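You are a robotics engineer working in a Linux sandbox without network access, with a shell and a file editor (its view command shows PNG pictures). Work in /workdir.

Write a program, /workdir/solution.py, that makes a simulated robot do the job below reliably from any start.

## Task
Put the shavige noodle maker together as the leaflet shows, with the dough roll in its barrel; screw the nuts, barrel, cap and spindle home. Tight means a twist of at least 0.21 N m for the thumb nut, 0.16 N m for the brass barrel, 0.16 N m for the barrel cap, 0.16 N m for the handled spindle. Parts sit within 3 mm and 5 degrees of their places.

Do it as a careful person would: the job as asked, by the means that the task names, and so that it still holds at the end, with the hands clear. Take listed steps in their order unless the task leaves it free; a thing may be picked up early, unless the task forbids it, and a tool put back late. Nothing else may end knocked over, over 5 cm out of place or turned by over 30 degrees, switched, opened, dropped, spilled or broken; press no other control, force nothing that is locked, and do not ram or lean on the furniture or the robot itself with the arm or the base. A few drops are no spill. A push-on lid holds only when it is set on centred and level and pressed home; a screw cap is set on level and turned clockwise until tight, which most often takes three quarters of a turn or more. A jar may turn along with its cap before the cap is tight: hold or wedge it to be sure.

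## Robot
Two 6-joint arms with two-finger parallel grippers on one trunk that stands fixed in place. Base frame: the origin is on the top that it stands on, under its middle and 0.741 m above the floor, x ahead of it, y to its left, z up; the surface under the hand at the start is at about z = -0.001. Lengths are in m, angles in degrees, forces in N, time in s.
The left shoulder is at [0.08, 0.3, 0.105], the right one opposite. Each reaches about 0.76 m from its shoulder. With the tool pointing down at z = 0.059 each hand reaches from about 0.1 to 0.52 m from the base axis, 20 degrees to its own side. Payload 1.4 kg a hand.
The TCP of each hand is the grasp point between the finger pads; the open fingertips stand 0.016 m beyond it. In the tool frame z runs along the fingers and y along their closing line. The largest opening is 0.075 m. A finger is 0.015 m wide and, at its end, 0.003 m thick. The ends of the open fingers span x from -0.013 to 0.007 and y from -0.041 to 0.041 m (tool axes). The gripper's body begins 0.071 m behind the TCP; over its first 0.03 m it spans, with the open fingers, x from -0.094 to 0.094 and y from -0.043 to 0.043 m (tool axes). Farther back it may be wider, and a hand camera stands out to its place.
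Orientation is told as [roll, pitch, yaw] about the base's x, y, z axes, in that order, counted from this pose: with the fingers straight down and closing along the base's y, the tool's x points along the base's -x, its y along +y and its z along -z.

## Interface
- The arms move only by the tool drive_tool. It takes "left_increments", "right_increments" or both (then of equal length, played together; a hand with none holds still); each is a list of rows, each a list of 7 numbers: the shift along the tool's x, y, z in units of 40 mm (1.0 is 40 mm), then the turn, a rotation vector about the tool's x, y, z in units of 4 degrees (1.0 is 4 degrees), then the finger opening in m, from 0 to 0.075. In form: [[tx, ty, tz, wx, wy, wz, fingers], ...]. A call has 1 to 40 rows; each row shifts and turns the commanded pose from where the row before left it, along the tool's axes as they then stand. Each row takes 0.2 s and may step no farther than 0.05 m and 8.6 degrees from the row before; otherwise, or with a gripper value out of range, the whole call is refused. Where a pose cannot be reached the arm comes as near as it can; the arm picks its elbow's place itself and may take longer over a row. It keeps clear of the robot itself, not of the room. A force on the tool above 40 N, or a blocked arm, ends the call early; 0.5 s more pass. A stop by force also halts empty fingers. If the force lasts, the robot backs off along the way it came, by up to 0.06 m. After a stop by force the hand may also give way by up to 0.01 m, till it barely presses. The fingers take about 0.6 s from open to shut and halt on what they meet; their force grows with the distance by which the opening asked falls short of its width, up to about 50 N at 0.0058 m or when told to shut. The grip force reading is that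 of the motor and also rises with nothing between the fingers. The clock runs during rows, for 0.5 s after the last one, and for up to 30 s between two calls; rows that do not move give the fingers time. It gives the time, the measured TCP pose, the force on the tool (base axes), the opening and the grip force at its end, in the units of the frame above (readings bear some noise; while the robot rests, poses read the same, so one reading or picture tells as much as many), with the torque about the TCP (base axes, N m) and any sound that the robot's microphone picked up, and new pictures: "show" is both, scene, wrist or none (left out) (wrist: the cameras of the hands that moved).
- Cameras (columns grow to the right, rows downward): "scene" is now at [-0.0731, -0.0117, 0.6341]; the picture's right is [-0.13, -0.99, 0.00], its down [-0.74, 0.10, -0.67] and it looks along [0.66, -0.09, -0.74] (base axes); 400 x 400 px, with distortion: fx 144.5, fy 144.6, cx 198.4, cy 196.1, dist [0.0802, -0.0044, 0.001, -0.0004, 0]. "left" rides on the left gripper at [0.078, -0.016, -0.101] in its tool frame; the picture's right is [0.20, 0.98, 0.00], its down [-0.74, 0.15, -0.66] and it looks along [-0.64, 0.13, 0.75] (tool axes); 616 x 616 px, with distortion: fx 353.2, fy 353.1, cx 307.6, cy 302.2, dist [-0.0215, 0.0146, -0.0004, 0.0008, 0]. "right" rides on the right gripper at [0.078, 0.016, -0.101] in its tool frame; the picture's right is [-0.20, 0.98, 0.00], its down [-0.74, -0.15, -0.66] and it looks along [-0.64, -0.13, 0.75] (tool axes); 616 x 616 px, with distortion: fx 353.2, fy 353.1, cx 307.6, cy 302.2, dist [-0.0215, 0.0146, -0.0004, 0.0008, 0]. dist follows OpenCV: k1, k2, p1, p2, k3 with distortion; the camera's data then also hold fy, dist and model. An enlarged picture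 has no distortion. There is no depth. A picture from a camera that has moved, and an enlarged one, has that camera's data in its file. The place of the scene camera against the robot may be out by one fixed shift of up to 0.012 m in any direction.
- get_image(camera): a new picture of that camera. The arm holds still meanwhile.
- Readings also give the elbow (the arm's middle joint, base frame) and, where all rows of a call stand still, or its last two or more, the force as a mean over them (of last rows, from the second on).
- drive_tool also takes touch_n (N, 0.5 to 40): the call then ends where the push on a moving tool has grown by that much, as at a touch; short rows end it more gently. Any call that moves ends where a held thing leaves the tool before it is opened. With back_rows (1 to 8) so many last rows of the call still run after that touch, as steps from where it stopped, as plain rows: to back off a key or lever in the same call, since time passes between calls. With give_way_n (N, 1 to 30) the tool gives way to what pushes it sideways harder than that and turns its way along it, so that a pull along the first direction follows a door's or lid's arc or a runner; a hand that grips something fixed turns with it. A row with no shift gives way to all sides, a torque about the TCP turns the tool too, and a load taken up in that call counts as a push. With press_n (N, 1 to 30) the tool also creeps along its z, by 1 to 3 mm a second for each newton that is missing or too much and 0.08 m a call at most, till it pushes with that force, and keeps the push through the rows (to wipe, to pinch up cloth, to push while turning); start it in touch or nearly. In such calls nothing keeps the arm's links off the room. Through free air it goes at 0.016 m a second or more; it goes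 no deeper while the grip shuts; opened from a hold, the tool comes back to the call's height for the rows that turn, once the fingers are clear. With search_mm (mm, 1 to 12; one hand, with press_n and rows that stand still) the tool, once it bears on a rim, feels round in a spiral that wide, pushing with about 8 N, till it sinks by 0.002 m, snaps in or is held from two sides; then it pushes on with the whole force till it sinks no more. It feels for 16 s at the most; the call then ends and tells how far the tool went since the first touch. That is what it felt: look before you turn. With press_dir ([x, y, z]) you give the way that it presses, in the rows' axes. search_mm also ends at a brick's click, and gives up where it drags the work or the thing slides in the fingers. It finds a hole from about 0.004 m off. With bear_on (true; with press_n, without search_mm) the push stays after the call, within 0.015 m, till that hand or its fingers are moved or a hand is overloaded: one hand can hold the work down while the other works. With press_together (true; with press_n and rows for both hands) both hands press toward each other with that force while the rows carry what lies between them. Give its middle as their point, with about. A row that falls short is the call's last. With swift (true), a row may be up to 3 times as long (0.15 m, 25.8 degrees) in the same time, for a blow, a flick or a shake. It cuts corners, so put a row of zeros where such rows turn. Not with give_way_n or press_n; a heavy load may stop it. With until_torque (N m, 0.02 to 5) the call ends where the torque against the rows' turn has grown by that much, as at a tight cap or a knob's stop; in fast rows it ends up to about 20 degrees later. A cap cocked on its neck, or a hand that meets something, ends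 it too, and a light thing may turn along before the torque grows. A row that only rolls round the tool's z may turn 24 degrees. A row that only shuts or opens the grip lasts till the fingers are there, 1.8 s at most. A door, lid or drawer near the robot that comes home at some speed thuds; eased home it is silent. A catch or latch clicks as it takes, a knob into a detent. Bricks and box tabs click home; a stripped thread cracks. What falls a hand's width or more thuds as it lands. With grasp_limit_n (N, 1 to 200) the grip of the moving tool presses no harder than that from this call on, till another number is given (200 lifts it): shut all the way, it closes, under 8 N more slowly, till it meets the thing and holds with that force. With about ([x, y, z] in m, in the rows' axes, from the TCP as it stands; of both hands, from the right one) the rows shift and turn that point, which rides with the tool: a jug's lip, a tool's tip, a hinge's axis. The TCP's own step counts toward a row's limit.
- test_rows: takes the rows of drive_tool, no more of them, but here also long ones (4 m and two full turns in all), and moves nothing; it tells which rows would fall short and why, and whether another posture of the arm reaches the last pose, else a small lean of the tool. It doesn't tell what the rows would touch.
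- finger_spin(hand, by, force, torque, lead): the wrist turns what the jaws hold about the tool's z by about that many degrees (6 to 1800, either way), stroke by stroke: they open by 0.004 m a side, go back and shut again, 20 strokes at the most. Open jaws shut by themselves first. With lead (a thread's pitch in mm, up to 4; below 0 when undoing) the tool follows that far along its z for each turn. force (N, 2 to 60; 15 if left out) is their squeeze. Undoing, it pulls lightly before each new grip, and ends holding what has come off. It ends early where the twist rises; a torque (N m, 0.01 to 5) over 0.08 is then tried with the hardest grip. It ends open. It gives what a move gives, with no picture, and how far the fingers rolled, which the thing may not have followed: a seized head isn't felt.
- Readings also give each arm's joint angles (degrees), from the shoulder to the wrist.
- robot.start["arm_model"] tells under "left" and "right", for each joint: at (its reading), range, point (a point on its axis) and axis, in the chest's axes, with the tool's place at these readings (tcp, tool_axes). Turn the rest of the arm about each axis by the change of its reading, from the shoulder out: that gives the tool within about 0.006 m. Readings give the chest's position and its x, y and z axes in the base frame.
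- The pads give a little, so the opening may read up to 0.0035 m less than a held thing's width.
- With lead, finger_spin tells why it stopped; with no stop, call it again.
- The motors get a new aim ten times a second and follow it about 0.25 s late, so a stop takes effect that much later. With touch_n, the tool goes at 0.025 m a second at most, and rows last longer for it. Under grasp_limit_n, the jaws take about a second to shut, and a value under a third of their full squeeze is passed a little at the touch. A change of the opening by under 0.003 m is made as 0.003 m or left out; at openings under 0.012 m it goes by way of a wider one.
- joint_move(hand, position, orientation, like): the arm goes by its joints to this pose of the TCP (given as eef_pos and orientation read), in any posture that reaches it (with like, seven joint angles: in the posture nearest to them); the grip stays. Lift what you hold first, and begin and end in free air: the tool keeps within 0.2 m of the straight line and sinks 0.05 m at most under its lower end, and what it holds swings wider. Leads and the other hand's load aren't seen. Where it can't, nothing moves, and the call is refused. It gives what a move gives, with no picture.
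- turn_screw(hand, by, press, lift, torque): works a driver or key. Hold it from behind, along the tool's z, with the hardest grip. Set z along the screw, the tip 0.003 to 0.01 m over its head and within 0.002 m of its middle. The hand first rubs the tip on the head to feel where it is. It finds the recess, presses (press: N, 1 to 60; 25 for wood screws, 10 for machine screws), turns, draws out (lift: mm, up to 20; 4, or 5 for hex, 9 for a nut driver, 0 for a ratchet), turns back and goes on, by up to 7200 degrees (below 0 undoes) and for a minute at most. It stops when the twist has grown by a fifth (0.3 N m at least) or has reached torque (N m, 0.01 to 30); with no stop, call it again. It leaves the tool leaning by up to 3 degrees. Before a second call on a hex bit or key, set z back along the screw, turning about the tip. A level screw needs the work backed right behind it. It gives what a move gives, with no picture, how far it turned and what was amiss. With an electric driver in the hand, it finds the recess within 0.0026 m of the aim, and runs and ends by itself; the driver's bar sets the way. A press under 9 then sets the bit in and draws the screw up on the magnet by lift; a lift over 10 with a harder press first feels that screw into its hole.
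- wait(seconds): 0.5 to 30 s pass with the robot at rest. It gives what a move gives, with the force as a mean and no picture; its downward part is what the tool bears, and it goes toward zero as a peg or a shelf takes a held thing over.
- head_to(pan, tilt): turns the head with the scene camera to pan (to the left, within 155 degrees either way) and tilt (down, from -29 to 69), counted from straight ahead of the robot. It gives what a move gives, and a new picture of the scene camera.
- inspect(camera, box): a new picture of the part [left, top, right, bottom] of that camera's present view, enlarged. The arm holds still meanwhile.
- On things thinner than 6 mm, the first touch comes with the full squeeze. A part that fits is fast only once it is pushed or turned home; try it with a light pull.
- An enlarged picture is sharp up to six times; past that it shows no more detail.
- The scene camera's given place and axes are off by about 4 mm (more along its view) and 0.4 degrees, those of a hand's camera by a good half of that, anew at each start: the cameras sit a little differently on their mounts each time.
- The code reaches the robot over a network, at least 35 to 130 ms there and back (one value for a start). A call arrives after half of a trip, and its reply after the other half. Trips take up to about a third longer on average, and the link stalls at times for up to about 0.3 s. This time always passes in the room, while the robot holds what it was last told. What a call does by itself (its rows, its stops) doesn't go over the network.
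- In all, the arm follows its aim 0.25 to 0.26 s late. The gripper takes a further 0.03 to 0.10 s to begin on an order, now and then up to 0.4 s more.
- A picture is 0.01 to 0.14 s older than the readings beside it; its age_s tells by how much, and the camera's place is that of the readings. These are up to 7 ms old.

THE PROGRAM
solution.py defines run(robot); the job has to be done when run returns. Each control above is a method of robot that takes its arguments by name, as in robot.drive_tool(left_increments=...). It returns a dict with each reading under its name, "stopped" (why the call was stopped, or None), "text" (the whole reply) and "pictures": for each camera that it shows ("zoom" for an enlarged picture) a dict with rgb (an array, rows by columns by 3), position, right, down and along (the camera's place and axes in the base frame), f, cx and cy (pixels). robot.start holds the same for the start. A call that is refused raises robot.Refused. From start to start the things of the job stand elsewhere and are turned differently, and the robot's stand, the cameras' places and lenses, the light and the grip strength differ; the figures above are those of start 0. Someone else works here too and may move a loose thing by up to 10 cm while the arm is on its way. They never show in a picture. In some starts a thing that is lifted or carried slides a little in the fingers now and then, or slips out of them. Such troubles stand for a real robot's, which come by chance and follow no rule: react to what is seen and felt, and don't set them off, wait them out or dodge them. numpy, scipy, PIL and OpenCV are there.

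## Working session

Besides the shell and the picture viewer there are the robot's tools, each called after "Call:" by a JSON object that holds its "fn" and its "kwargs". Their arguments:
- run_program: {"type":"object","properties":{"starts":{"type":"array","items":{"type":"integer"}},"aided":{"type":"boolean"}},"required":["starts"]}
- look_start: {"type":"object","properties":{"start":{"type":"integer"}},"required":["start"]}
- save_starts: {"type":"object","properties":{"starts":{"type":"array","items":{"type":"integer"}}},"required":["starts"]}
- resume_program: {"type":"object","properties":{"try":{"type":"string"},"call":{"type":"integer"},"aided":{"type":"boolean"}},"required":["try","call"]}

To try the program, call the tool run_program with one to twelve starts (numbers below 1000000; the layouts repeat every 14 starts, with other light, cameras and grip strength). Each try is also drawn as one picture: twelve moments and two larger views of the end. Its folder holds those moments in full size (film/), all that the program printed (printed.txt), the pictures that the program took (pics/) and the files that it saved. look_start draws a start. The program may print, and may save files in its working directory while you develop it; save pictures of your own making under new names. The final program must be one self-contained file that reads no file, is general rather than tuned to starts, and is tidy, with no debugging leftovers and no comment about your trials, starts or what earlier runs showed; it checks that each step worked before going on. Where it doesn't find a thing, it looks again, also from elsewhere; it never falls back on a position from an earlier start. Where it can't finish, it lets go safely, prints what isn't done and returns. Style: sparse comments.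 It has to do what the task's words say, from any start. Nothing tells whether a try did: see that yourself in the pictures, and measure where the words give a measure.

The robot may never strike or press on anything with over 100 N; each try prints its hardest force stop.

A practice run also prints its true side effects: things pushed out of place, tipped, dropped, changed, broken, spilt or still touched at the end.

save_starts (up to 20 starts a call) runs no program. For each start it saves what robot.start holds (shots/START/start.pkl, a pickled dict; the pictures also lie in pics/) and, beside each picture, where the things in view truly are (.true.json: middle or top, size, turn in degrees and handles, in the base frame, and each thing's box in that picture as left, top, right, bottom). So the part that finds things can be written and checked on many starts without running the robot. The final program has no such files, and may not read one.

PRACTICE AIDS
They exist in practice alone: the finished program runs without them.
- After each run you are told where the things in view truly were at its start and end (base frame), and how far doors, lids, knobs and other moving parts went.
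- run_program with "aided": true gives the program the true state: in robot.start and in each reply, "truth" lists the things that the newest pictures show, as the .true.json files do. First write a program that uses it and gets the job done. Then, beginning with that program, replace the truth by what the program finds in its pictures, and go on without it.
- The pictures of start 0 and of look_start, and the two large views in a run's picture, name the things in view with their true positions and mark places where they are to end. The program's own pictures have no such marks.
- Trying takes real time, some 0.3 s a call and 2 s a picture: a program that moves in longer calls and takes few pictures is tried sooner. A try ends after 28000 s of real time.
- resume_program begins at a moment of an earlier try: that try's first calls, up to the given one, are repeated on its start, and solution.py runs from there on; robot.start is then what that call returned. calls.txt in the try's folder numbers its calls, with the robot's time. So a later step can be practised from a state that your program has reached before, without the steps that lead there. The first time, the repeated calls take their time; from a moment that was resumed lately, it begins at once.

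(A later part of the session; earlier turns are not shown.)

```bash
cd /workdir && ls -la . dev tools runs && cat dev/a_geom.py dev/b_solids.py dev/c_shapes.py
```

```text
.:
total 44
drwxr-xr-x  9 agent agent 4096 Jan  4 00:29 .
drwxr-xr-x 22 root  root  4096 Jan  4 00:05 ..
drwxr-xr-x  3 agent agent 4096 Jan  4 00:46 dev
drwxr-xr-x  2 agent agent 4096 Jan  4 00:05 pics
drwxr-xr-x 12 agent agent 4096 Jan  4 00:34 runs
drwxr-xr-x 16 agent agent 4096 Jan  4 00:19 shots
-rw-r--r--  1 agent agent 2672 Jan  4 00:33 solution.py
drwxr-xr-x  3 agent agent 4096 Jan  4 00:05 start0
drwxr-xr-x  2 agent agent 4096 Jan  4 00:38 tools
drwxr-xr-x  2 agent agent 4096 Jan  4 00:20 v

dev:
total 60
drwxr-xr-x 3 agent agent 4096 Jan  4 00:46 .
drwxr-xr-x 9 agent agent 4096 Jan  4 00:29 ..
drwxr-xr-x 2 agent agent 4096 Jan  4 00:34 __pycache__
-rw-r--r-- 1 agent agent 1908 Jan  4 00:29 a_geom.py
-rw-r--r-- 1 agent agent 6298 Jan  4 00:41 b_solids.py
-rw-r--r-- 1 agent agent 2943 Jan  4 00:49 c_shapes.py
-rw-r--r-- 1 agent agent 2670 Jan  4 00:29 chain.py
-rw-r--r-- 1 agent agent 8370 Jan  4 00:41 d_vision.py
-rw-r--r-- 1 agent agent 1250 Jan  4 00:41 dbg.py
-rw-r--r-- 1 agent agent 1446 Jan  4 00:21 kin0.py
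-rw-r--r-- 1 agent agent 2705 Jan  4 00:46 refine.py
-rw-r--r-- 1 agent agent 1118 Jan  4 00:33 simple.py

runs:
total 48
drwxr-xr-x 12 agent agent 4096 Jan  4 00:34 .
drwxr-xr-x  9 agent agent 4096 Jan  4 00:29 ..
drwxr-xr-x  3 agent agent 4096 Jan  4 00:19 002_start1
drwxr-xr-x  4 agent agent 4096 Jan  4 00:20 003_start0
drwxr-xr-x  4 agent agent 4096 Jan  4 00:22 004_start0
drwxr-xr-x  4 agent agent 4096 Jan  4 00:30 005_start0
drwxr-xr-x  4 agent agent 4096 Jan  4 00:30 005_start1
drwxr-xr-x  4 agent agent 4096 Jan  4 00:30 005_start2
drwxr-xr-x  4 agent agent 4096 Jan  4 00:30 005_start3
drwxr-xr-x  4 agent agent 4096 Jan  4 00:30 005_start4
drwxr-xr-x  4 agent agent 4096 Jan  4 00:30 005_start5
drwxr-xr-x  4 agent agent 4096 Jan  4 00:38 006_start0

tools:
total 16
drwxr-xr-x 2 agent agent 4096 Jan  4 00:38 .
drwxr-xr-x 9 agent agent 4096 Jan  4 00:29 ..
-rw-r--r-- 1 agent agent 1085 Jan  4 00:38 lm.py
-rw-r--r-- 1 agent agent  537 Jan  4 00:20 mont.py
import cv2
import numpy as np
from scipy import ndimage
from scipy.optimize import least_squares
from scipy.spatial import ConvexHull
from scipy.spatial.transform import Rotation

MM = 0.001
DEG = np.pi / 180
X, Y, Z = np.eye(3)
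DOWN = np.diag([-1.0, 1.0, -1.0])
norm = np.linalg.norm


class Trouble(Exception):
    """A step did not work out."""


def unit(v):
    return v / np.maximum(norm(v, axis=-1, keepdims=True), 1e-12)


def rot(vector):
    return Rotation.from_rotvec(vector).as_matrix()


def rotvec(matrix):
    return Rotation.from_matrix(matrix).as_rotvec()


def frame(p=(0, 0, 0), R=np.eye(3)):
    p, R = np.asarray(p, float), np.asarray(R, float)
    T = np.zeros(np.broadcast_shapes(p.shape[:-1], R.shape[:-2]) + (4, 4))
    T[..., :3, :3], T[..., :3, 3], T[..., 3, 3] = R, p, 1
    return T


def inv(T):
    return np.linalg.inv(T)


def apply(T, points):
    return np.asarray(points) @ T[:3, :3].T + T[:3, 3]


def shifted(T, by):
    return frame(by) @ T


def nudged(T, twist):
    """T shifted and turned about its own origin, both along the outer axes."""
    return frame(T[:3, 3] + twist[:3], rot(twist[3:]) @ T[:3, :3])


def gap(T, U):
    """The twist that takes T to U."""
    return np.r_[U[:3, 3] - T[:3, 3], rotvec(U[:3, :3] @ T[:3, :3].T)]


def turned(T, point, vector):
    return frame(point, rot(vector)) @ frame(-np.asarray(point)) @ T


def swing(a, b):
    """The shortest rotation vector from direction a to direction b."""
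    axis = np.cross(a, b)
    return unit(axis) * np.arctan2(norm(axis), np.dot(a, b))


def heading(v):
    return np.arctan2(v[1], v[0])


def wrap(angle, period=2 * np.pi):
    return (angle + period / 2) % period - period / 2


def grip_axes(yaw, lean):
    """Tool axes with a level closing line and the fingers leaning towards the heading yaw."""
    return rot(np.multiply.outer(yaw, Z)) @ rot(np.multiply.outer(-lean, Y)) @ DOWN
from a_geom import *


class Turned:
    """A solid of revolution. Profile rows: radius and height in mm, and how well that rim shows."""

    def __init__(self, profile, at=np.eye(4), flank=1.0):
        profile = np.array(profile, float)
        self.r, self.z, self.weight = profile[:, 0] * MM, profile[:, 1] * MM, profile[:, 2]
        self.dr, self.dz = np.roll(self.r, -1) - self.r, np.roll(self.z, -1) - self.z
        self.normal = unit(np.c_[self.dz, -self.dr])
        self.at, self.back, self.flank = at, inv(at), flank
        self.middle = Z * (self.z.max() + self.z.min()) / 2
        self.reach = np.hypot(self.r.max(), np.ptp(self.z) / 2)

    def ring(self, r, z, angle):
        r, z, angle = np.broadcast_arrays(r, z, angle)
        return apply(self.at, np.c_[r * np.cos(angle), r * np.sin(angle), z])

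    def edges(self, eye, step):
        """Rows of point, tangent and weight along the rims and flanks."""
        eye, rows = apply(self.back, eye), [np.zeros((0, 7))]
        lift = 2e-5 * unit(self.normal + np.roll(self.normal, 1, 0))
        for k in np.flatnonzero(self.weight):
            n = int(np.clip(2 * np.pi * self.r[k] / step, 10, 160))
            angle = np.arange(n) * 2 * np.pi / n
            along = np.c_[-np.sin(angle), np.cos(angle), 0 * angle] @ self.at[:3, :3].T
            rows.append(np.c_[self.ring(self.r[k] + lift[k, 0], self.z[k] + lift[k, 1], angle), along,
                              np.full(n, self.weight[k])])
        for k in np.flatnonzero((self.dz > 2.5 * MM) & (self.flank > 0)):
            nr, nz = self.normal[k]
            cos = (nr * self.r[k] - nz * (eye[2] - self.z[k])) / (nr * np.hypot(*eye[:2]) + 1e-12)
            if abs(cos) < 1:
                n = max(2, int(self.dz[k] * np.hypot(*eye[:2]) / norm(eye) / step))
                s = (np.arange(n) + 0.5) / n
                for sign in (-1, 1):
                    p = self.ring(self.r[k] + s * self.dr[k] + 2e-5, self.z[k] + s * self.dz[k],
                                  heading(eye) + sign * np.arccos(cos))
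                    rows.append(np.c_[p, np.tile(unit(p[-1] - p[0]), (n, 1)), np.full(n, self.flank)])
        return np.vstack(rows)

    def hides(self, eye, points):
        p = apply(self.back, points)
        d = apply(self.back, eye) - p
        hidden = norm(np.cross(p - self.middle, unit(d)), axis=1) < self.reach
        p, d = p[hidden].T[..., None], d[hidden].T[..., None]
        flat = self.dz == 0
        with np.errstate(all="ignore"):
            t = (self.z[flat] - p[2]) / d[2]
            s = (np.hypot(p[0] + t * d[0], p[1] + t * d[1]) - self.r[flat]) / self.dr[flat]
            hit = ((t > 0) & (t < 1) & (s >= 0) & (s <= 1)).any(1)
            z, dz, slope = self.z[~flat], self.dz[~flat], self.dr[~flat] / self.dz[~flat]
            r, dr = self.r[~flat] + slope * (p[2] - z), slope * d[2]
            a, b = d[0] ** 2 + d[1] ** 2 - dr ** 2, p[0] * d[0] + p[1] * d[1] - r * dr
            root = np.sqrt(b ** 2 - a * (p[0] ** 2 + p[1] ** 2 - r ** 2))
            for t in ((root - b) / a, (-root - b) / a):
                s = (p[2] + t * d[2] - z) / dz
                hit |= ((t > 0) & (t < 1) & (s >= 0) & (s <= 1)).any(1)
        hidden[hidden] = hit
        return hidden

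    def skin(self, step):
        rings = []
        for r, z, dr, dz, out in zip(self.r, self.z, self.dr, self.dz, 1e-4 * self.normal):
            n = int(np.ceil(np.hypot(dr, dz) / step)) if r + dr / 2 > 0 else 0
            for s in (np.arange(n) + 0.5) / max(n, 1):
                m = max(4, int(2 * np.pi * (r + s * dr) / step))
                rings.append(self.ring(r + s * dr + out[0], z + s * dz + out[1], np.arange(m) * 2 * np.pi / m))
        return np.vstack(rings)

    def distance(self, points):
        p = apply(self.back, points)
        r, z = np.hypot(p[..., :1], p[..., 1:2]) - self.r, p[..., 2:] - self.z
        s = np.clip((r * self.dr + z * self.dz) / (self.dr ** 2 + self.dz ** 2), 0, 1)
        crossings = ((z >= 0) != (z >= self.dz)) & ((r * self.dz - z * self.dr) * self.dz < 0)
        return np.hypot(r - s * self.dr, z - s * self.dz).min(-1) * (1 - 2 * (crossings.sum(-1) % 2))


class Block:
    """A convex solid from its corners in mm; lines name the pairs of corners whose edges show."""

    def __init__(self, corners, at=np.eye(4), lines=()):
        self.corners = apply(at, np.array(corners, float) * MM)
        hull = ConvexHull(self.corners)
        self.planes, self.faces, self.lines = np.unique(hull.equations.round(7), axis=0), hull.simplices, lines

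    def edges(self, eye, step):
        rows = [np.zeros((0, 7))]
        for line in self.lines:
            a, b = self.corners[list(line)]
            n = max(2, int(norm(b - a) / step))
            p = a + np.outer((np.arange(n) + 0.5) / n, b - a)
            rows.append(np.c_[p + 2e-3 * (p - self.corners.mean(0)), np.tile(unit(b - a), (n, 1)), np.ones(n)])
        return np.vstack(rows)

    def hides(self, eye, points):
        near, far = points @ self.planes[:, :3].T + self.planes[:, 3], self.planes @ np.r_[eye, 1]
        t = near / np.where(near == far, 1e-12, near - far)
        enter, leave = np.where(near > 0, t, 0).max(1), np.where(far > 0, t, 1).min(1)
        return (enter < leave) & ~((near > 0) & (far > 0)).any(1)

    def skin(self, step):
        points = [self.corners]
        for a, b, c in self.corners[self.faces]:
            n = int(max(norm(b - a), norm(c - a), norm(c - b)) / step) + 1
            i, j = np.triu_indices(n + 1)
            points.append(a + np.outer(i / n, b - a) + np.outer(1 - j / n, c - a))
        points = np.vstack(points)
        return points[np.unique(np.round(points / step), axis=0, return_index=True)[1]]

    def distance(self, points):
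        return (points @ self.planes[:, :3].T + self.planes[:, 3]).max(-1)


def box(xs, ys, zs):
    return [(x, y, z) for x in xs for y in ys for z in zs]


def hidden(bodies, eye, points):
    """Which points lie behind one of the bodies, given as (solids, pose)."""
    mask = np.zeros(len(points), bool)
    for solids, pose in bodies:
        back = inv(pose)
        local_eye, local = apply(back, eye), apply(back, points)
        for solid in solids:
            mask[~mask] = solid.hides(local_eye, local[~mask])
    return mask
from b_solids import *

THIRDS = [frame(R=rot(Z * a * DEG)) for a in (0, 120, 240)]
STUDS = [T @ frame((0.066, 0, 0)) for T in THIRDS]
ACROSS = frame((0, 0, 0.066), rot(Y * np.pi / 2))
SHAPES = {
    "base": [Turned([(0, 0, 0), (84, 0, 0), (85, 1.3, .4), (85, 10, 1), (83, 12, .5), (0, 12, 0)]),
             Turned([(32.1, 12.1, .4), (36.8, 12.1, .3), (36.8, 15.3, 0), (36.2, 16, .5), (33.6, 16, .5),
                     (32.1, 14.4, .5)], flank=0)]
    + [Turned([(0, 12.1, 0), (4, 12.1, .5), (4, 77.5, 0), (0, 77.5, 0)], T, .7) for T in STUDS]
    + [Turned([(0, 77.5, 0), (4, 77.5, 3), (4, 93, 0), (3, 95, 3), (0, 95, 0)], T, 3) for T in STUDS],
    "cup": [Turned([(0, 0, 0), (29.5, 0, 0), (31, 1.6, .5), (31, 29.2, .4), (30.4, 30, 1), (29, 30, .5),
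                    (28.3, 29.2, .4), (28.3, 2.7, 0), (0, 2.7, 0)], flank=.3)],
    "leg": [Turned([(4.65, 0, 0), (11.4, 0, 0), (12, 0.6, 1), (12, 59.3, .5), (11.4, 60, .5), (6.15, 60, .5),
                    (4.65, 58.5, 1)])],
    "collar": [Turned([(18, 0, 0), (29.7, 0.3, 1), (29.7, 8, 1), (24.6, 8, 0), (24.6, 19, .3), (24, 20, .5),
                       (22.4, 20, .3), (21.2, 19, .5), (21.2, 15, 0), (18, 15, .5)])]
    + [Turned([(4.8, 0.3, .5), (13, 0.3, 1), (13, 7.4, 1), (12.4, 8, 0), (5.4, 8, 0), (4.8, 7.4, 2)], T) for T in STUDS]
    + [Block(box((28, 57), (-8.8, 8.8), (0.3, 7.2)), T, [(0, 4), (1, 5), (2, 6), (3, 7)]) for T in THIRDS],
    "nut": [Turned([(4.3, 0, 0), (9, 0, 0), (9, 5, 0), (13.5, 5.7, .3), (13.5, 15.2, .2), (13, 16, 1), (4.75, 16, .6),
                    (4.3, 15.4, .6)], flank=.2)],
    "sieve": [Turned([(0, 0, 0), (19.5, 0, 0), (20.5, 1, .4), (20.5, 12, 1), (17.5, 12, .5), (17.5, 3, 0), (0, 3, 0)],
                     flank=.2)],
    "barrel": [Turned([(26, 0, .5), (29.3, 0.2, 1), (29.3, 12.3, .5), (28.6, 12.5, 0), (28.6, 15.2, 0), (27.9, 16, .5),
                       (24.5, 16.1, .5), (24.5, 74.5, 0), (24, 75, 1), (22.5, 75, .5), (21.5, 74, 1),
                       (21.5, 12, 0), (26, 12, 0)])],
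    "dough": [Turned([(0, 0, 0), (19, 0, 1), (19, 36, 1), (0, 36, 0)])],
    "piston": [Turned([(0, 0, 0), (19, 0, 0), (20.5, 1.5, 1), (20.5, 13, 1), (19.5, 14, .5), (0, 14, 0)]),
               Turned([(0, 14, 0), (7, 14, 0), (7, 24.5, 1), (6, 25.5, 1), (0, 25.5, 0)], flank=.2)],
    "cap": [Turned([(26, 0, .5), (29.3, 0.7, 1), (29.3, 20.5, .4), (28.9, 21, 0), (28.9, 24.2, .6), (28.2, 25, 1),
                    (12, 25, .2), (12, 40.2, .6), (11.3, 41, 1), (8, 41, .5), (6.65, 39.3, 1), (6.65, 21, 0),
                    (26, 21, 0)])],
    "holder": [Turned([(0, 0, 0), (26, 0, 1), (26, 35, 1), (25, 36, 0), (7, 36, 1), (7, 6, 0), (0, 6, 0)])],
    "spindle": [Turned([(0, 0, 0), (5.2, 0, 1), (5.2, 55, 0), (9, 55, 1), (9, 76, 0), (8, 77, 1), (0, 77, 0)], flank=.7),
                Turned([(0, -52, 0), (7, -52, 1), (9, -46, 0), (10, -30, 0), (8, -9, 0), (8, 9, 0), (10, 30, 0), (9, 46, 0), (7, 52, 1), (0, 52, 0)], ACROSS)],
}
```

```bash
cd /workdir && cat dev/d_vision.py dev/chain.py dev/kin0.py dev/simple.py dev/dbg.py; cat solution.py
```

```text
from c_shapes import *


class View:
    """An undistorted picture, the pose of its camera and the bodies that may stand in the way."""

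    BINS = 12

    def __init__(self, rgb, f, centre, pose, screens=(), valid=None):
        self.rgb, self.f, self.centre, self.pose = rgb, f, np.array(centre, float), pose
        self.screens = list(screens)
        self.valid = np.ones(rgb.shape[:2], bool) if valid is None else valid
        smooth = cv2.GaussianBlur(np.sqrt(rgb.astype(np.float32) + 8), (0, 0), 0.8)
        self.gx, self.gy = (cv2.Scharr(smooth, cv2.CV_32F, k, 1 - k) / 32 for k in (1, 0))
        self.grain = max(0.03, np.median(norm(self.gx[::3, ::3], axis=2)[self.valid[::3, ::3]]))
        self.maps = {}

    def project(self, points):
        c = (points - self.pose[:3, 3]) @ self.pose[:3, :3]
        return c[..., :2] / np.maximum(c[..., 2:], 1e-4) * self.f + self.centre

    def on_plane(self, pixels, z):
        x = (np.asarray(pixels, float) - self.centre) / self.f
        rays = np.concatenate([x, np.ones_like(x[..., :1])], -1) @ self.pose[:3, :3].T
        return self.pose[:3, 3] + rays * (z - self.pose[2, 3]) / rays[..., 2:]

    def sees(self, points):
        u, v = np.round(self.project(points)).astype(int).T
        seen = (u > 2) & (v > 2) & (u < self.valid.shape[1] - 3) & (v < self.valid.shape[0] - 3)
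        seen[seen] = self.valid[v[seen], u[seen]]
        seen[seen] = ~hidden(self.screens, self.pose[:3, 3], points[seen])
        return seen

    def edge_maps(self, cell):
        """For each direction, how near an edge of that direction is, on a grid of cell pixels."""
        if cell not in self.maps:
            xx, yy, xy = (cv2.GaussianBlur(cv2.transform(a * b, np.ones((1, 3))), (0, 0), 0.7) for a, b in
                          ((self.gx, self.gx), (self.gy, self.gy), (self.gx, self.gy)))
            power, angle = cv2.cartToPolar(xx - yy, 2 * xy)
            strength, maps = power / (power + float(4.5 * self.grain) ** 2), []
            for k in range(self.BINS):
                m = strength * np.exp(4 * np.cos(angle - 2 * np.pi * k / self.BINS) - 4)
                m = cv2.dilate(m, np.ones((cell | 1, cell | 1)))[::cell, ::cell]
                maps.append(np.pad(cv2.GaussianBlur(m, (0, 0), 0.8), 1))
            self.maps[cell] = np.array(maps)
        return self.maps[cell]

    def edges_across(self, pixels, normals, reach):
        """Offsets and strengths of the edges met along each normal."""
        steps = np.arange(-reach - 1, reach + 2)
        where = (pixels[:, None] + steps[:, None] * normals[:, None]).astype(np.float32)
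        gx, gy = (cv2.remap(g, where, None, cv2.INTER_LINEAR) for g in (self.gx, self.gy))
        nx, ny = normals.T[..., None, None]
        across, along = norm(gx * nx + gy * ny, axis=2), norm(gy * nx - gx * ny, axis=2)
        a, b, c = across[:, :-2], across[:, 1:-1], across[:, 2:]
        power = np.maximum(b ** 2 - 4 * along[:, 1:-1] ** 2, 0) * (b > a) * (b >= c)
        offsets = steps[1:-1] + np.clip((c - a) / np.maximum(4 * b - 2 * a - 2 * c, 1e-6), -0.5, 0.5)
        return offsets, power / (power + (3 * self.grain) ** 2)


class Outline:
    """The edges of a body as one view should show them."""

    def __init__(self, solids, pose, view, spacing=5):
        eye = view.pose[:3, 3]
        local_eye = apply(inv(pose), eye)
        rows = np.vstack([s.edges(local_eye, spacing * norm(local_eye) / view.f) for s in solids])
        rows = rows[~hidden([(solids, np.eye(4))], local_eye, rows[:, :3])]
        self.whole = rows[:, 6].sum()
        rows = rows[view.sees(apply(pose, rows[:, :3]))]
        self.points, self.weights = apply(pose, rows[:, :3]), rows[:, 6]
        self.pixels = view.project(self.points)
        along = view.project(self.points + 1e-5 * rows[:, 3:6] @ pose[:3, :3].T) - self.pixels
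        self.normals = unit(along[:, ::-1] * [1, -1])
        moves = [*np.eye(3)] + [np.cross(axis, self.points - pose[:3, 3]) for axis in np.eye(3)]
        self.flow = np.stack([(view.project(self.points + 1e-6 * m) - self.pixels) / 1e-6 for m in moves], -1)


class Fit:
    """A body's pose pulled onto the edges in some views.

    score is the share of its unhidden edges that the pictures show, seen the share that is unhidden,
    and info the inverse covariance that the pictures give for a twist of the pose.
    """

    def __init__(self, solids, pose, prior, views, widths=(4, 1.6, 0.8), start=None):
        self.pose = pose if start is None else start
        self.score, self.seen, self.info = 0.0, 0.0, np.zeros((6, 6))
        stiffness = inv(prior + 1e-12 * np.eye(6))
        for width in widths:
            lines = [(Outline(solids, self.pose, v), v) for v in views]
            whole = sum(o.whole for o, _ in lines)
            lines = [(o, v) for o, v in lines if len(o.weights) > 5]
            if not lines:
                self.score = self.seen = 0.0
                return
            found = [v.edges_across(o.pixels, o.normals, int(3 * width) + 2) for o, v in lines]
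            offsets, strengths = (np.vstack(column) for column in zip(*found))
            slope = np.vstack([np.einsum("nk,nkj->nj", o.normals, o.flow) for o, _ in lines])
            weights = np.concatenate([o.weights for o, _ in lines])
            trust = min(1.0, 60 / weights.sum())
            away, twist = gap(pose, self.pose), np.zeros(6)
            for sigma in np.maximum(width * np.array([1, 1, 0.85, 0.7, 0.6, 0.5, 0.5]), 0.7):
                misses = offsets - (slope @ twist)[:, None]
                likely = strengths * np.exp(-0.5 * (misses / sigma) ** 2)
                total = likely.sum(1)
                pull = weights * trust / (total + 0.15) / max(sigma / 1.4, 0.7) ** 2
                self.info = slope.T @ (slope * (pull * total)[:, None])
                push = slope.T @ (pull * (likely * misses).sum(1)) - stiffness @ (away + twist)
                twist = twist + np.linalg.solve(self.info + stiffness, push)
            self.pose = nudged(self.pose, twist)
            misses = offsets - (slope @ twist)[:, None]
            self.score = np.average((strengths * np.exp(-0.5 * (misses / 1.3) ** 2)).max(1), weights=weights)
            self.seen = weights.sum() / whole


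def spread(shift, turn):
    """A covariance from deviations in mm and degrees, one for all axes or one for each."""
    return np.diag(np.r_[np.ones(3) * shift * MM, np.ones(3) * turn * DEG] ** 2)


def slide(solids, pose, prior, view, cell, keep):
    """The best places for a body's outline when it is slid over the picture, as (score, pose)."""
    line = Outline(solids, pose, view, 3 + cell)
    if len(line.weights) < 8:
        return []
    pick = slice(None, None, len(line.weights) // 260 + 1)
    flow = np.average(line.flow, 0, line.weights)
    scatter = flow @ prior @ flow.T + np.eye(2)
    limit = np.minimum(3 * np.sqrt(np.diag(scatter)), 300) // cell + 1
    grid = cell * np.stack(np.meshgrid(*(np.arange(-n, n + 1) for n in limit)), -1)
    far = np.einsum("...i,ij,...j", grid, inv(scatter), grid)
    gain, near = prior @ flow.T @ inv(scatter), far < 10
    maps = view.edge_maps(cell)
    where = (line.pixels[pick, :, None] + line.flow[pick] @ gain @ grid[near].T) / cell + 1.5
    u, v = (np.clip(where[:, k], 0, maps.shape[2 - k] - 1).astype(int) for k in (0, 1))
    bins = np.round(np.arctan2(*line.normals[pick].T[::-1]) / np.pi * View.BINS).astype(int) % View.BINS
    score = np.zeros(far.shape)
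    score[near] = np.average(maps[bins[:, None], v, u], 0, line.weights[pick]) * (1 - 0.008 * far[near])
    peaks = np.argwhere((score == ndimage.maximum_filter(score, 5)) & (score > 0.75 * score.max()))
    peaks = sorted(map(tuple, peaks), key=lambda at: -score[at])[:keep]
    return [(score[at], nudged(pose, gain @ grid[at])) for at in peaks]


def locate(solids, guesses, prior, views, cell=4, keep=3):
    """The best fit of a body near any of the guessed poses."""
    starts = [(score, guess, start) for guess in guesses
              for score, start in slide(solids, guess, prior, views[0], cell, keep)]
    starts = sorted(starts, key=lambda s: -s[0])[:keep] or [(0, guesses[0], guesses[0])]
    widths = (1.2 * cell, 0.6 * cell, 1.4, 0.8)
    return max((Fit(solids, guess, prior, views, widths, start) for _, guess, start in starts),
               key=lambda fit: fit.score)
from a_geom import *


class Chain:
    """Kinematics of one arm: a yaw joint, three parallel pitch joints, a side tilt and a roll."""

    NEUTRAL = np.array([0, 0, 90, 0, 90, 0]) * DEG
    USED = [0, 1, 3, 4, 5, 6]

    def __init__(self, model, chest):
        self.points = np.array(model["point"])[self.USED] + chest
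        self.axes = unit(np.array(model["axis"])[self.USED])
        self.limits = np.array(model["range"])[self.USED] * DEG
        self.zero = np.array(model["at"])[self.USED] * DEG
        self.home = frame(np.add(model["tcp"], chest), rot(rotvec(np.array(model["tool_axes"]).T)))
        links = self.links(self.NEUTRAL)
        self.points = np.array([apply(L, p) for L, p in zip(links, self.points)])
        self.axes = np.round([L[:3, :3] @ a for L, a in zip(links, self.axes)])
        self.home = links[-1] @ self.home
        self.zero = self.NEUTRAL
        self.wrist = np.array([self.points[4, 0], self.points[0, 1], self.points[5, 2]])

    def links(self, q):
        T, links = np.eye(4), []
        for j, (point, axis) in enumerate(zip(self.points, self.axes)):
            R = rot(np.multiply.outer(q[..., j] - self.zero[j], axis))
            T = T @ frame(point - R @ point, R)
            links.append(T)
        return np.stack(links, -3)

    def forward(self, q):
        return self.links(q)[..., -1, :, :] @ self.home

    def inverse(self, T):
        """Joint angles for tool poses, elbow up; nan where out of reach."""
        G = T @ inv(self.home)
        R = G[..., :3, :3]
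        w = R @ self.wrist + G[..., :3, 3] - self.points[0]
        yaw = np.arctan2(w[..., 1], w[..., 0])
        R = rot(np.multiply.outer(-yaw, Z)) @ R
        pitch = np.arctan2(-R[..., 2, 0], R[..., 0, 0])
        side = np.arcsin(np.clip(R[..., 1, 0], -1, 1))
        roll = np.arctan2(-R[..., 1, 2], R[..., 1, 1])
        foot, upper, fore, hand = np.diff(np.vstack([self.points[:4], self.wrist]) @ [1, 0, -1j])
        span = np.hypot(w[..., 0], w[..., 1]) - 1j * w[..., 2] - foot - hand * np.exp(1j * pitch)
        cos = (abs(span) ** 2 - abs(upper) ** 2 - abs(fore) ** 2) / (2 * abs(upper * fore))
        elbow = np.arccos(np.clip(cos, -1, 1)) - np.angle(fore / upper)
        shoulder = np.angle(span / (upper + fore * np.exp(1j * elbow)))
        q = np.stack([yaw, shoulder, elbow, wrap(pitch - shoulder - elbow), side, roll], -1)
        return np.where((abs(cos) < 1)[..., None], q * self.axes.sum(1) + self.zero, np.nan)

    def margin(self, q):
        """How far the nearest joint is from the end of its range."""
        return np.nan_to_num(np.minimum(q - self.limits[:, 0], self.limits[:, 1] - q), nan=-1.0).min(-1)
import numpy as np, pickle, time, os
from scipy.spatial.transform import Rotation as Rot
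DOWN=np.diag([-1.,1,-1])
def rv(v): return Rot.from_rotvec(v).as_matrix()
def vr(R): return Rot.from_matrix(R).as_rotvec()
def rpy(a): return Rot.from_euler('xyz',a,degrees=True).as_matrix()@DOWN
def to_rpy(R): return Rot.from_matrix(R@DOWN).as_euler('xyz',degrees=True)
class Log:
    def __init__(s,robot):
        s.r=robot; s.start=robot.start; s.Refused=robot.Refused
        s.f=open('log.pkl','wb'); pickle.dump(('start',{},robot.start),s.f)
    def __getattr__(s,n):
        def f(**k):
            t=time.time()
            try: r=getattr(s.r,n)(**k)
            except s.Refused as e:
                pickle.dump((n,k,str(e)),s.f); s.f.flush(); raise
            r['real']=time.time()-t
            pickle.dump((n,k,r),s.f); s.f.flush()
            return r
        return f
def load(p):
    out=[]
    with open(p+'/log.pkl','rb') as f:
        while True:
            try: out.append(pickle.load(f))
            except EOFError: return out
def pose(r,h): return np.array(r[h+'_eef_pos']),rpy(r[h+'_orientation'])
def rows(p0,R0,p1,R1,w,step=0.03,ang=7,pad=0):
    v=vr(R0.T@R1); n=int(max(1,np.ceil(np.linalg.norm(p1-p0)/step),np.ceil(np.degrees(np.linalg.norm(v))/ang)))
    out=[]
    for i in range(n):
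        R=R0@rv(v*i/n)
        out.append([*map(float,R.T@(p1-p0)/n/0.04),*map(float,np.degrees(v)/n/4),w])
    return out+[[0]*6+[w]]*pad
from chain import *
from kin0 import Log, load
def read(r,h): return frame(r[h+'_eef_pos'],Rotation.from_euler('xyz',r[h+'_orientation'],degrees=True).as_matrix()@DOWN)
def jm(robot,h,T,ch):
    q=ch.inverse(T)
    if ch.margin(q)<1.5*DEG: print('unreachable',h,T[:3,3],np.round(q/DEG)); return None
    try:
        return robot.joint_move(hand=h,position=T[:3,3].tolist(),orientation=Rotation.from_matrix(T[:3,:3]@DOWN).as_euler('xyz',degrees=True).tolist(),like=np.insert(q/DEG,2,0).tolist())
    except robot.Refused as e: print('refused',e)
def campose(p): return frame(p['position'],rot(rotvec(np.array([p['right'],p['down'],p['along']]).T)))
def boxfor(lens,C,points,pad=0):
    c=apply(inv(C),points); x=c[:,:2]/c[:,2:]; r2=(x**2).sum(1,keepdims=True); d=lens['dist']
    u=x*(1+d[0]*r2+d[1]*r2**2)*lens['f']+[lens['cx'],lens['cy']]
    n=lens['rgb'].shape[0]
    mid=(u.max(0)+u.min(0))/2; half=min(n/2,max(np.ptp(u,axis=0).max()/2+pad,n/12))
    mid=np.clip(mid,half,n-half)
    return [int(round(v)) for v in np.r_[mid-half,mid+half]]
def ball(p,r): return np.asarray(p)+r*np.vstack([np.eye(3),-np.eye(3)])
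import sys,time; sys.path.insert(0,'/workdir/tools')
from d_vision import *
from simple import read, campose, load, Chain
from lm import mont
np.set_printoptions(precision=2,suppress=True,linewidth=200)
U=np.r_[[MM]*3,[DEG]*3]
def views(run):
    out=[]; L=load('/workdir/runs/'+run); last=L[0][2]
    for n,k,r in L:
        if isinstance(r,dict) and 'left_eef_pos' in r: last=r
        if n=='inspect':
            p=r['pictures']['zoom']; out.append((p,k['camera'],last))
    return L[0][2],out
def mk(p): return View(p['rgb'],p['f'],(p['cx'],p['cy']),campose(p))
def draw(view,bodies,crop=True,sz=500,gamma=.75):
    ls=[Outline(s,T,view,4) for s,T in bodies]; px=np.vstack([l.pixels for l in ls]+[np.zeros((0,2))])
    H,W=view.rgb.shape[:2]
    if crop and len(px): mid=(px.max(0)+px.min(0))/2; half=np.ptp(px,axis=0).max()/2+10
    else: mid=np.array([W,H])/2; half=max(W,H)/2
    s=sz/2/half; A=np.array([[s,0,sz/2-s*mid[0]],[0,s,sz/2-s*mid[1]]])
    im=cv2.warpAffine((255*(view.rgb/255.)**gamma).astype(np.uint8),A,(sz,sz),flags=cv2.INTER_CUBIC)
    for l,c in zip(ls,[(255,0,0),(0,255,0),(0,255,255),(255,0,255)]*20):
        for u in l.pixels*s+A[:,2]: cv2.circle(im,tuple(np.round(u*16).astype(int)),10,c,-1,cv2.LINE_AA,4)
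    return im
import sys; sys.path.insert(0,'/workdir/dev')
from simple import *
def run(robot):
    robot=Log(robot); s=robot.start
    ch={h:Chain(s['arm_model'][h],s['chest position']) for h in ('left','right')}
    mount={h:inv(read(s,h))@campose(s['pictures'][h]) for h in ch}
    def go(h,p,yaw,lean,side=0):
        T=frame(p,grip_axes(yaw*DEG,lean*DEG)@rot(X*side*DEG)); r=jm(robot,h,T,ch[h])
        if r: r=robot.wait(seconds=0.5)
        return r
    def snap(h,r,p,rad):
        robot.inspect(camera=h,box=boxfor(s['pictures'][h],read(r,h)@mount[h],ball(p,rad)))
    go('left',[0.35,0.3,0.15],0,10); go('right',[0.35,-0.3,0.15],0,10)
    rl=go('left',[0.33,0.10,0.22],-75,55)
    for yaw,lean in ((15,40),(100,45)):
        r=go('right',[0.38,-0.13,0.2],yaw,lean)
        if r: snap('left',rl,apply(read(r,'right'),[0,0,-0.07]),0.13)
    go('left',[0.1,0.6,0.25],80,30); go('right',[0.1,-0.6,0.25],-80,30)
    C=campose(s['pictures']['scene'])
    things=[t for t in s['truth'] if 'cup' not in t['name'] or 'catch' in t['name']]+[dict(name='base',centre=[0.329,-0.049,0.04],size=[.17]*3),dict(name='holder',centre=[0.46,-0.33,0.02],size=[.05]*3)]
    for t in things: robot.inspect(camera='scene',box=boxfor(s['pictures']['scene'],C,ball(t['centre'],0.05)))
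    for h,y0 in (('left',.3),('right',-.3)):
        go(h,[0.35,y0,0.2],0,20)
        for t in things:
            p=np.array(t['centre'])
            if (p[1]>0)!=(h=='left') or t['name']=='base': continue
            az=heading(p-[0.06,y0,0])/DEG; rr=norm(p[:2]-[0.06,y0])
            go(h,[p[0],p[1],0.15],az,25 if rr>0.3 else 10)
            for dy,lean,z,back in ((0,12 if rr>0.3 else 0,0.095,0.03),(40,25,0.08,0.06),(-50,25,0.08,0.06)):
                a=(az+dy)*DEG
                r=go(h,[p[0]-back*np.cos(a),p[1]-back*np.sin(a),z],az+dy,lean)
                if r: snap(h,r,p,max(t['size'])*.6+0.012)
            go(h,[p[0],p[1],0.15],az,25 if rr>0.3 else 10)
        rng=np.random.default_rng(1); n=0
        b=np.array([0.329,-0.049,0.03]); az=heading(b-[0.06,y0,0])/DEG
        go(h,[0.33,y0/2,0.17],az,20)
        while n<24:
            yaw=az+rng.uniform(-100,100); lean=rng.uniform(-25,35); side=rng.uniform(-30,30)
            T=frame((0,0,0),grip_axes(yaw*DEG,lean*DEG)@rot(X*side*DEG))
            d=unit(np.array([rng.uniform(-.2,.2),rng.uniform(-.5,-.3),1]))*rng.uniform(.22,.36)
            T[:3,3]=b-apply(T@mount[h],d)
            if T[2,3]<0.14 or T[0,3]>0.4 or ch[h].margin(ch[h].inverse(T))<3*DEG or (T@mount[h])[2,3]<0.17: continue
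            r=go(h,T[:3,3],yaw,lean,side)
            if r: snap(h,r,b,0.1); n+=1
        go(h,[0.3,y0,0.25],0,30); go(h,[0.1,2*y0,0.25],80*np.sign(y0),30)
```

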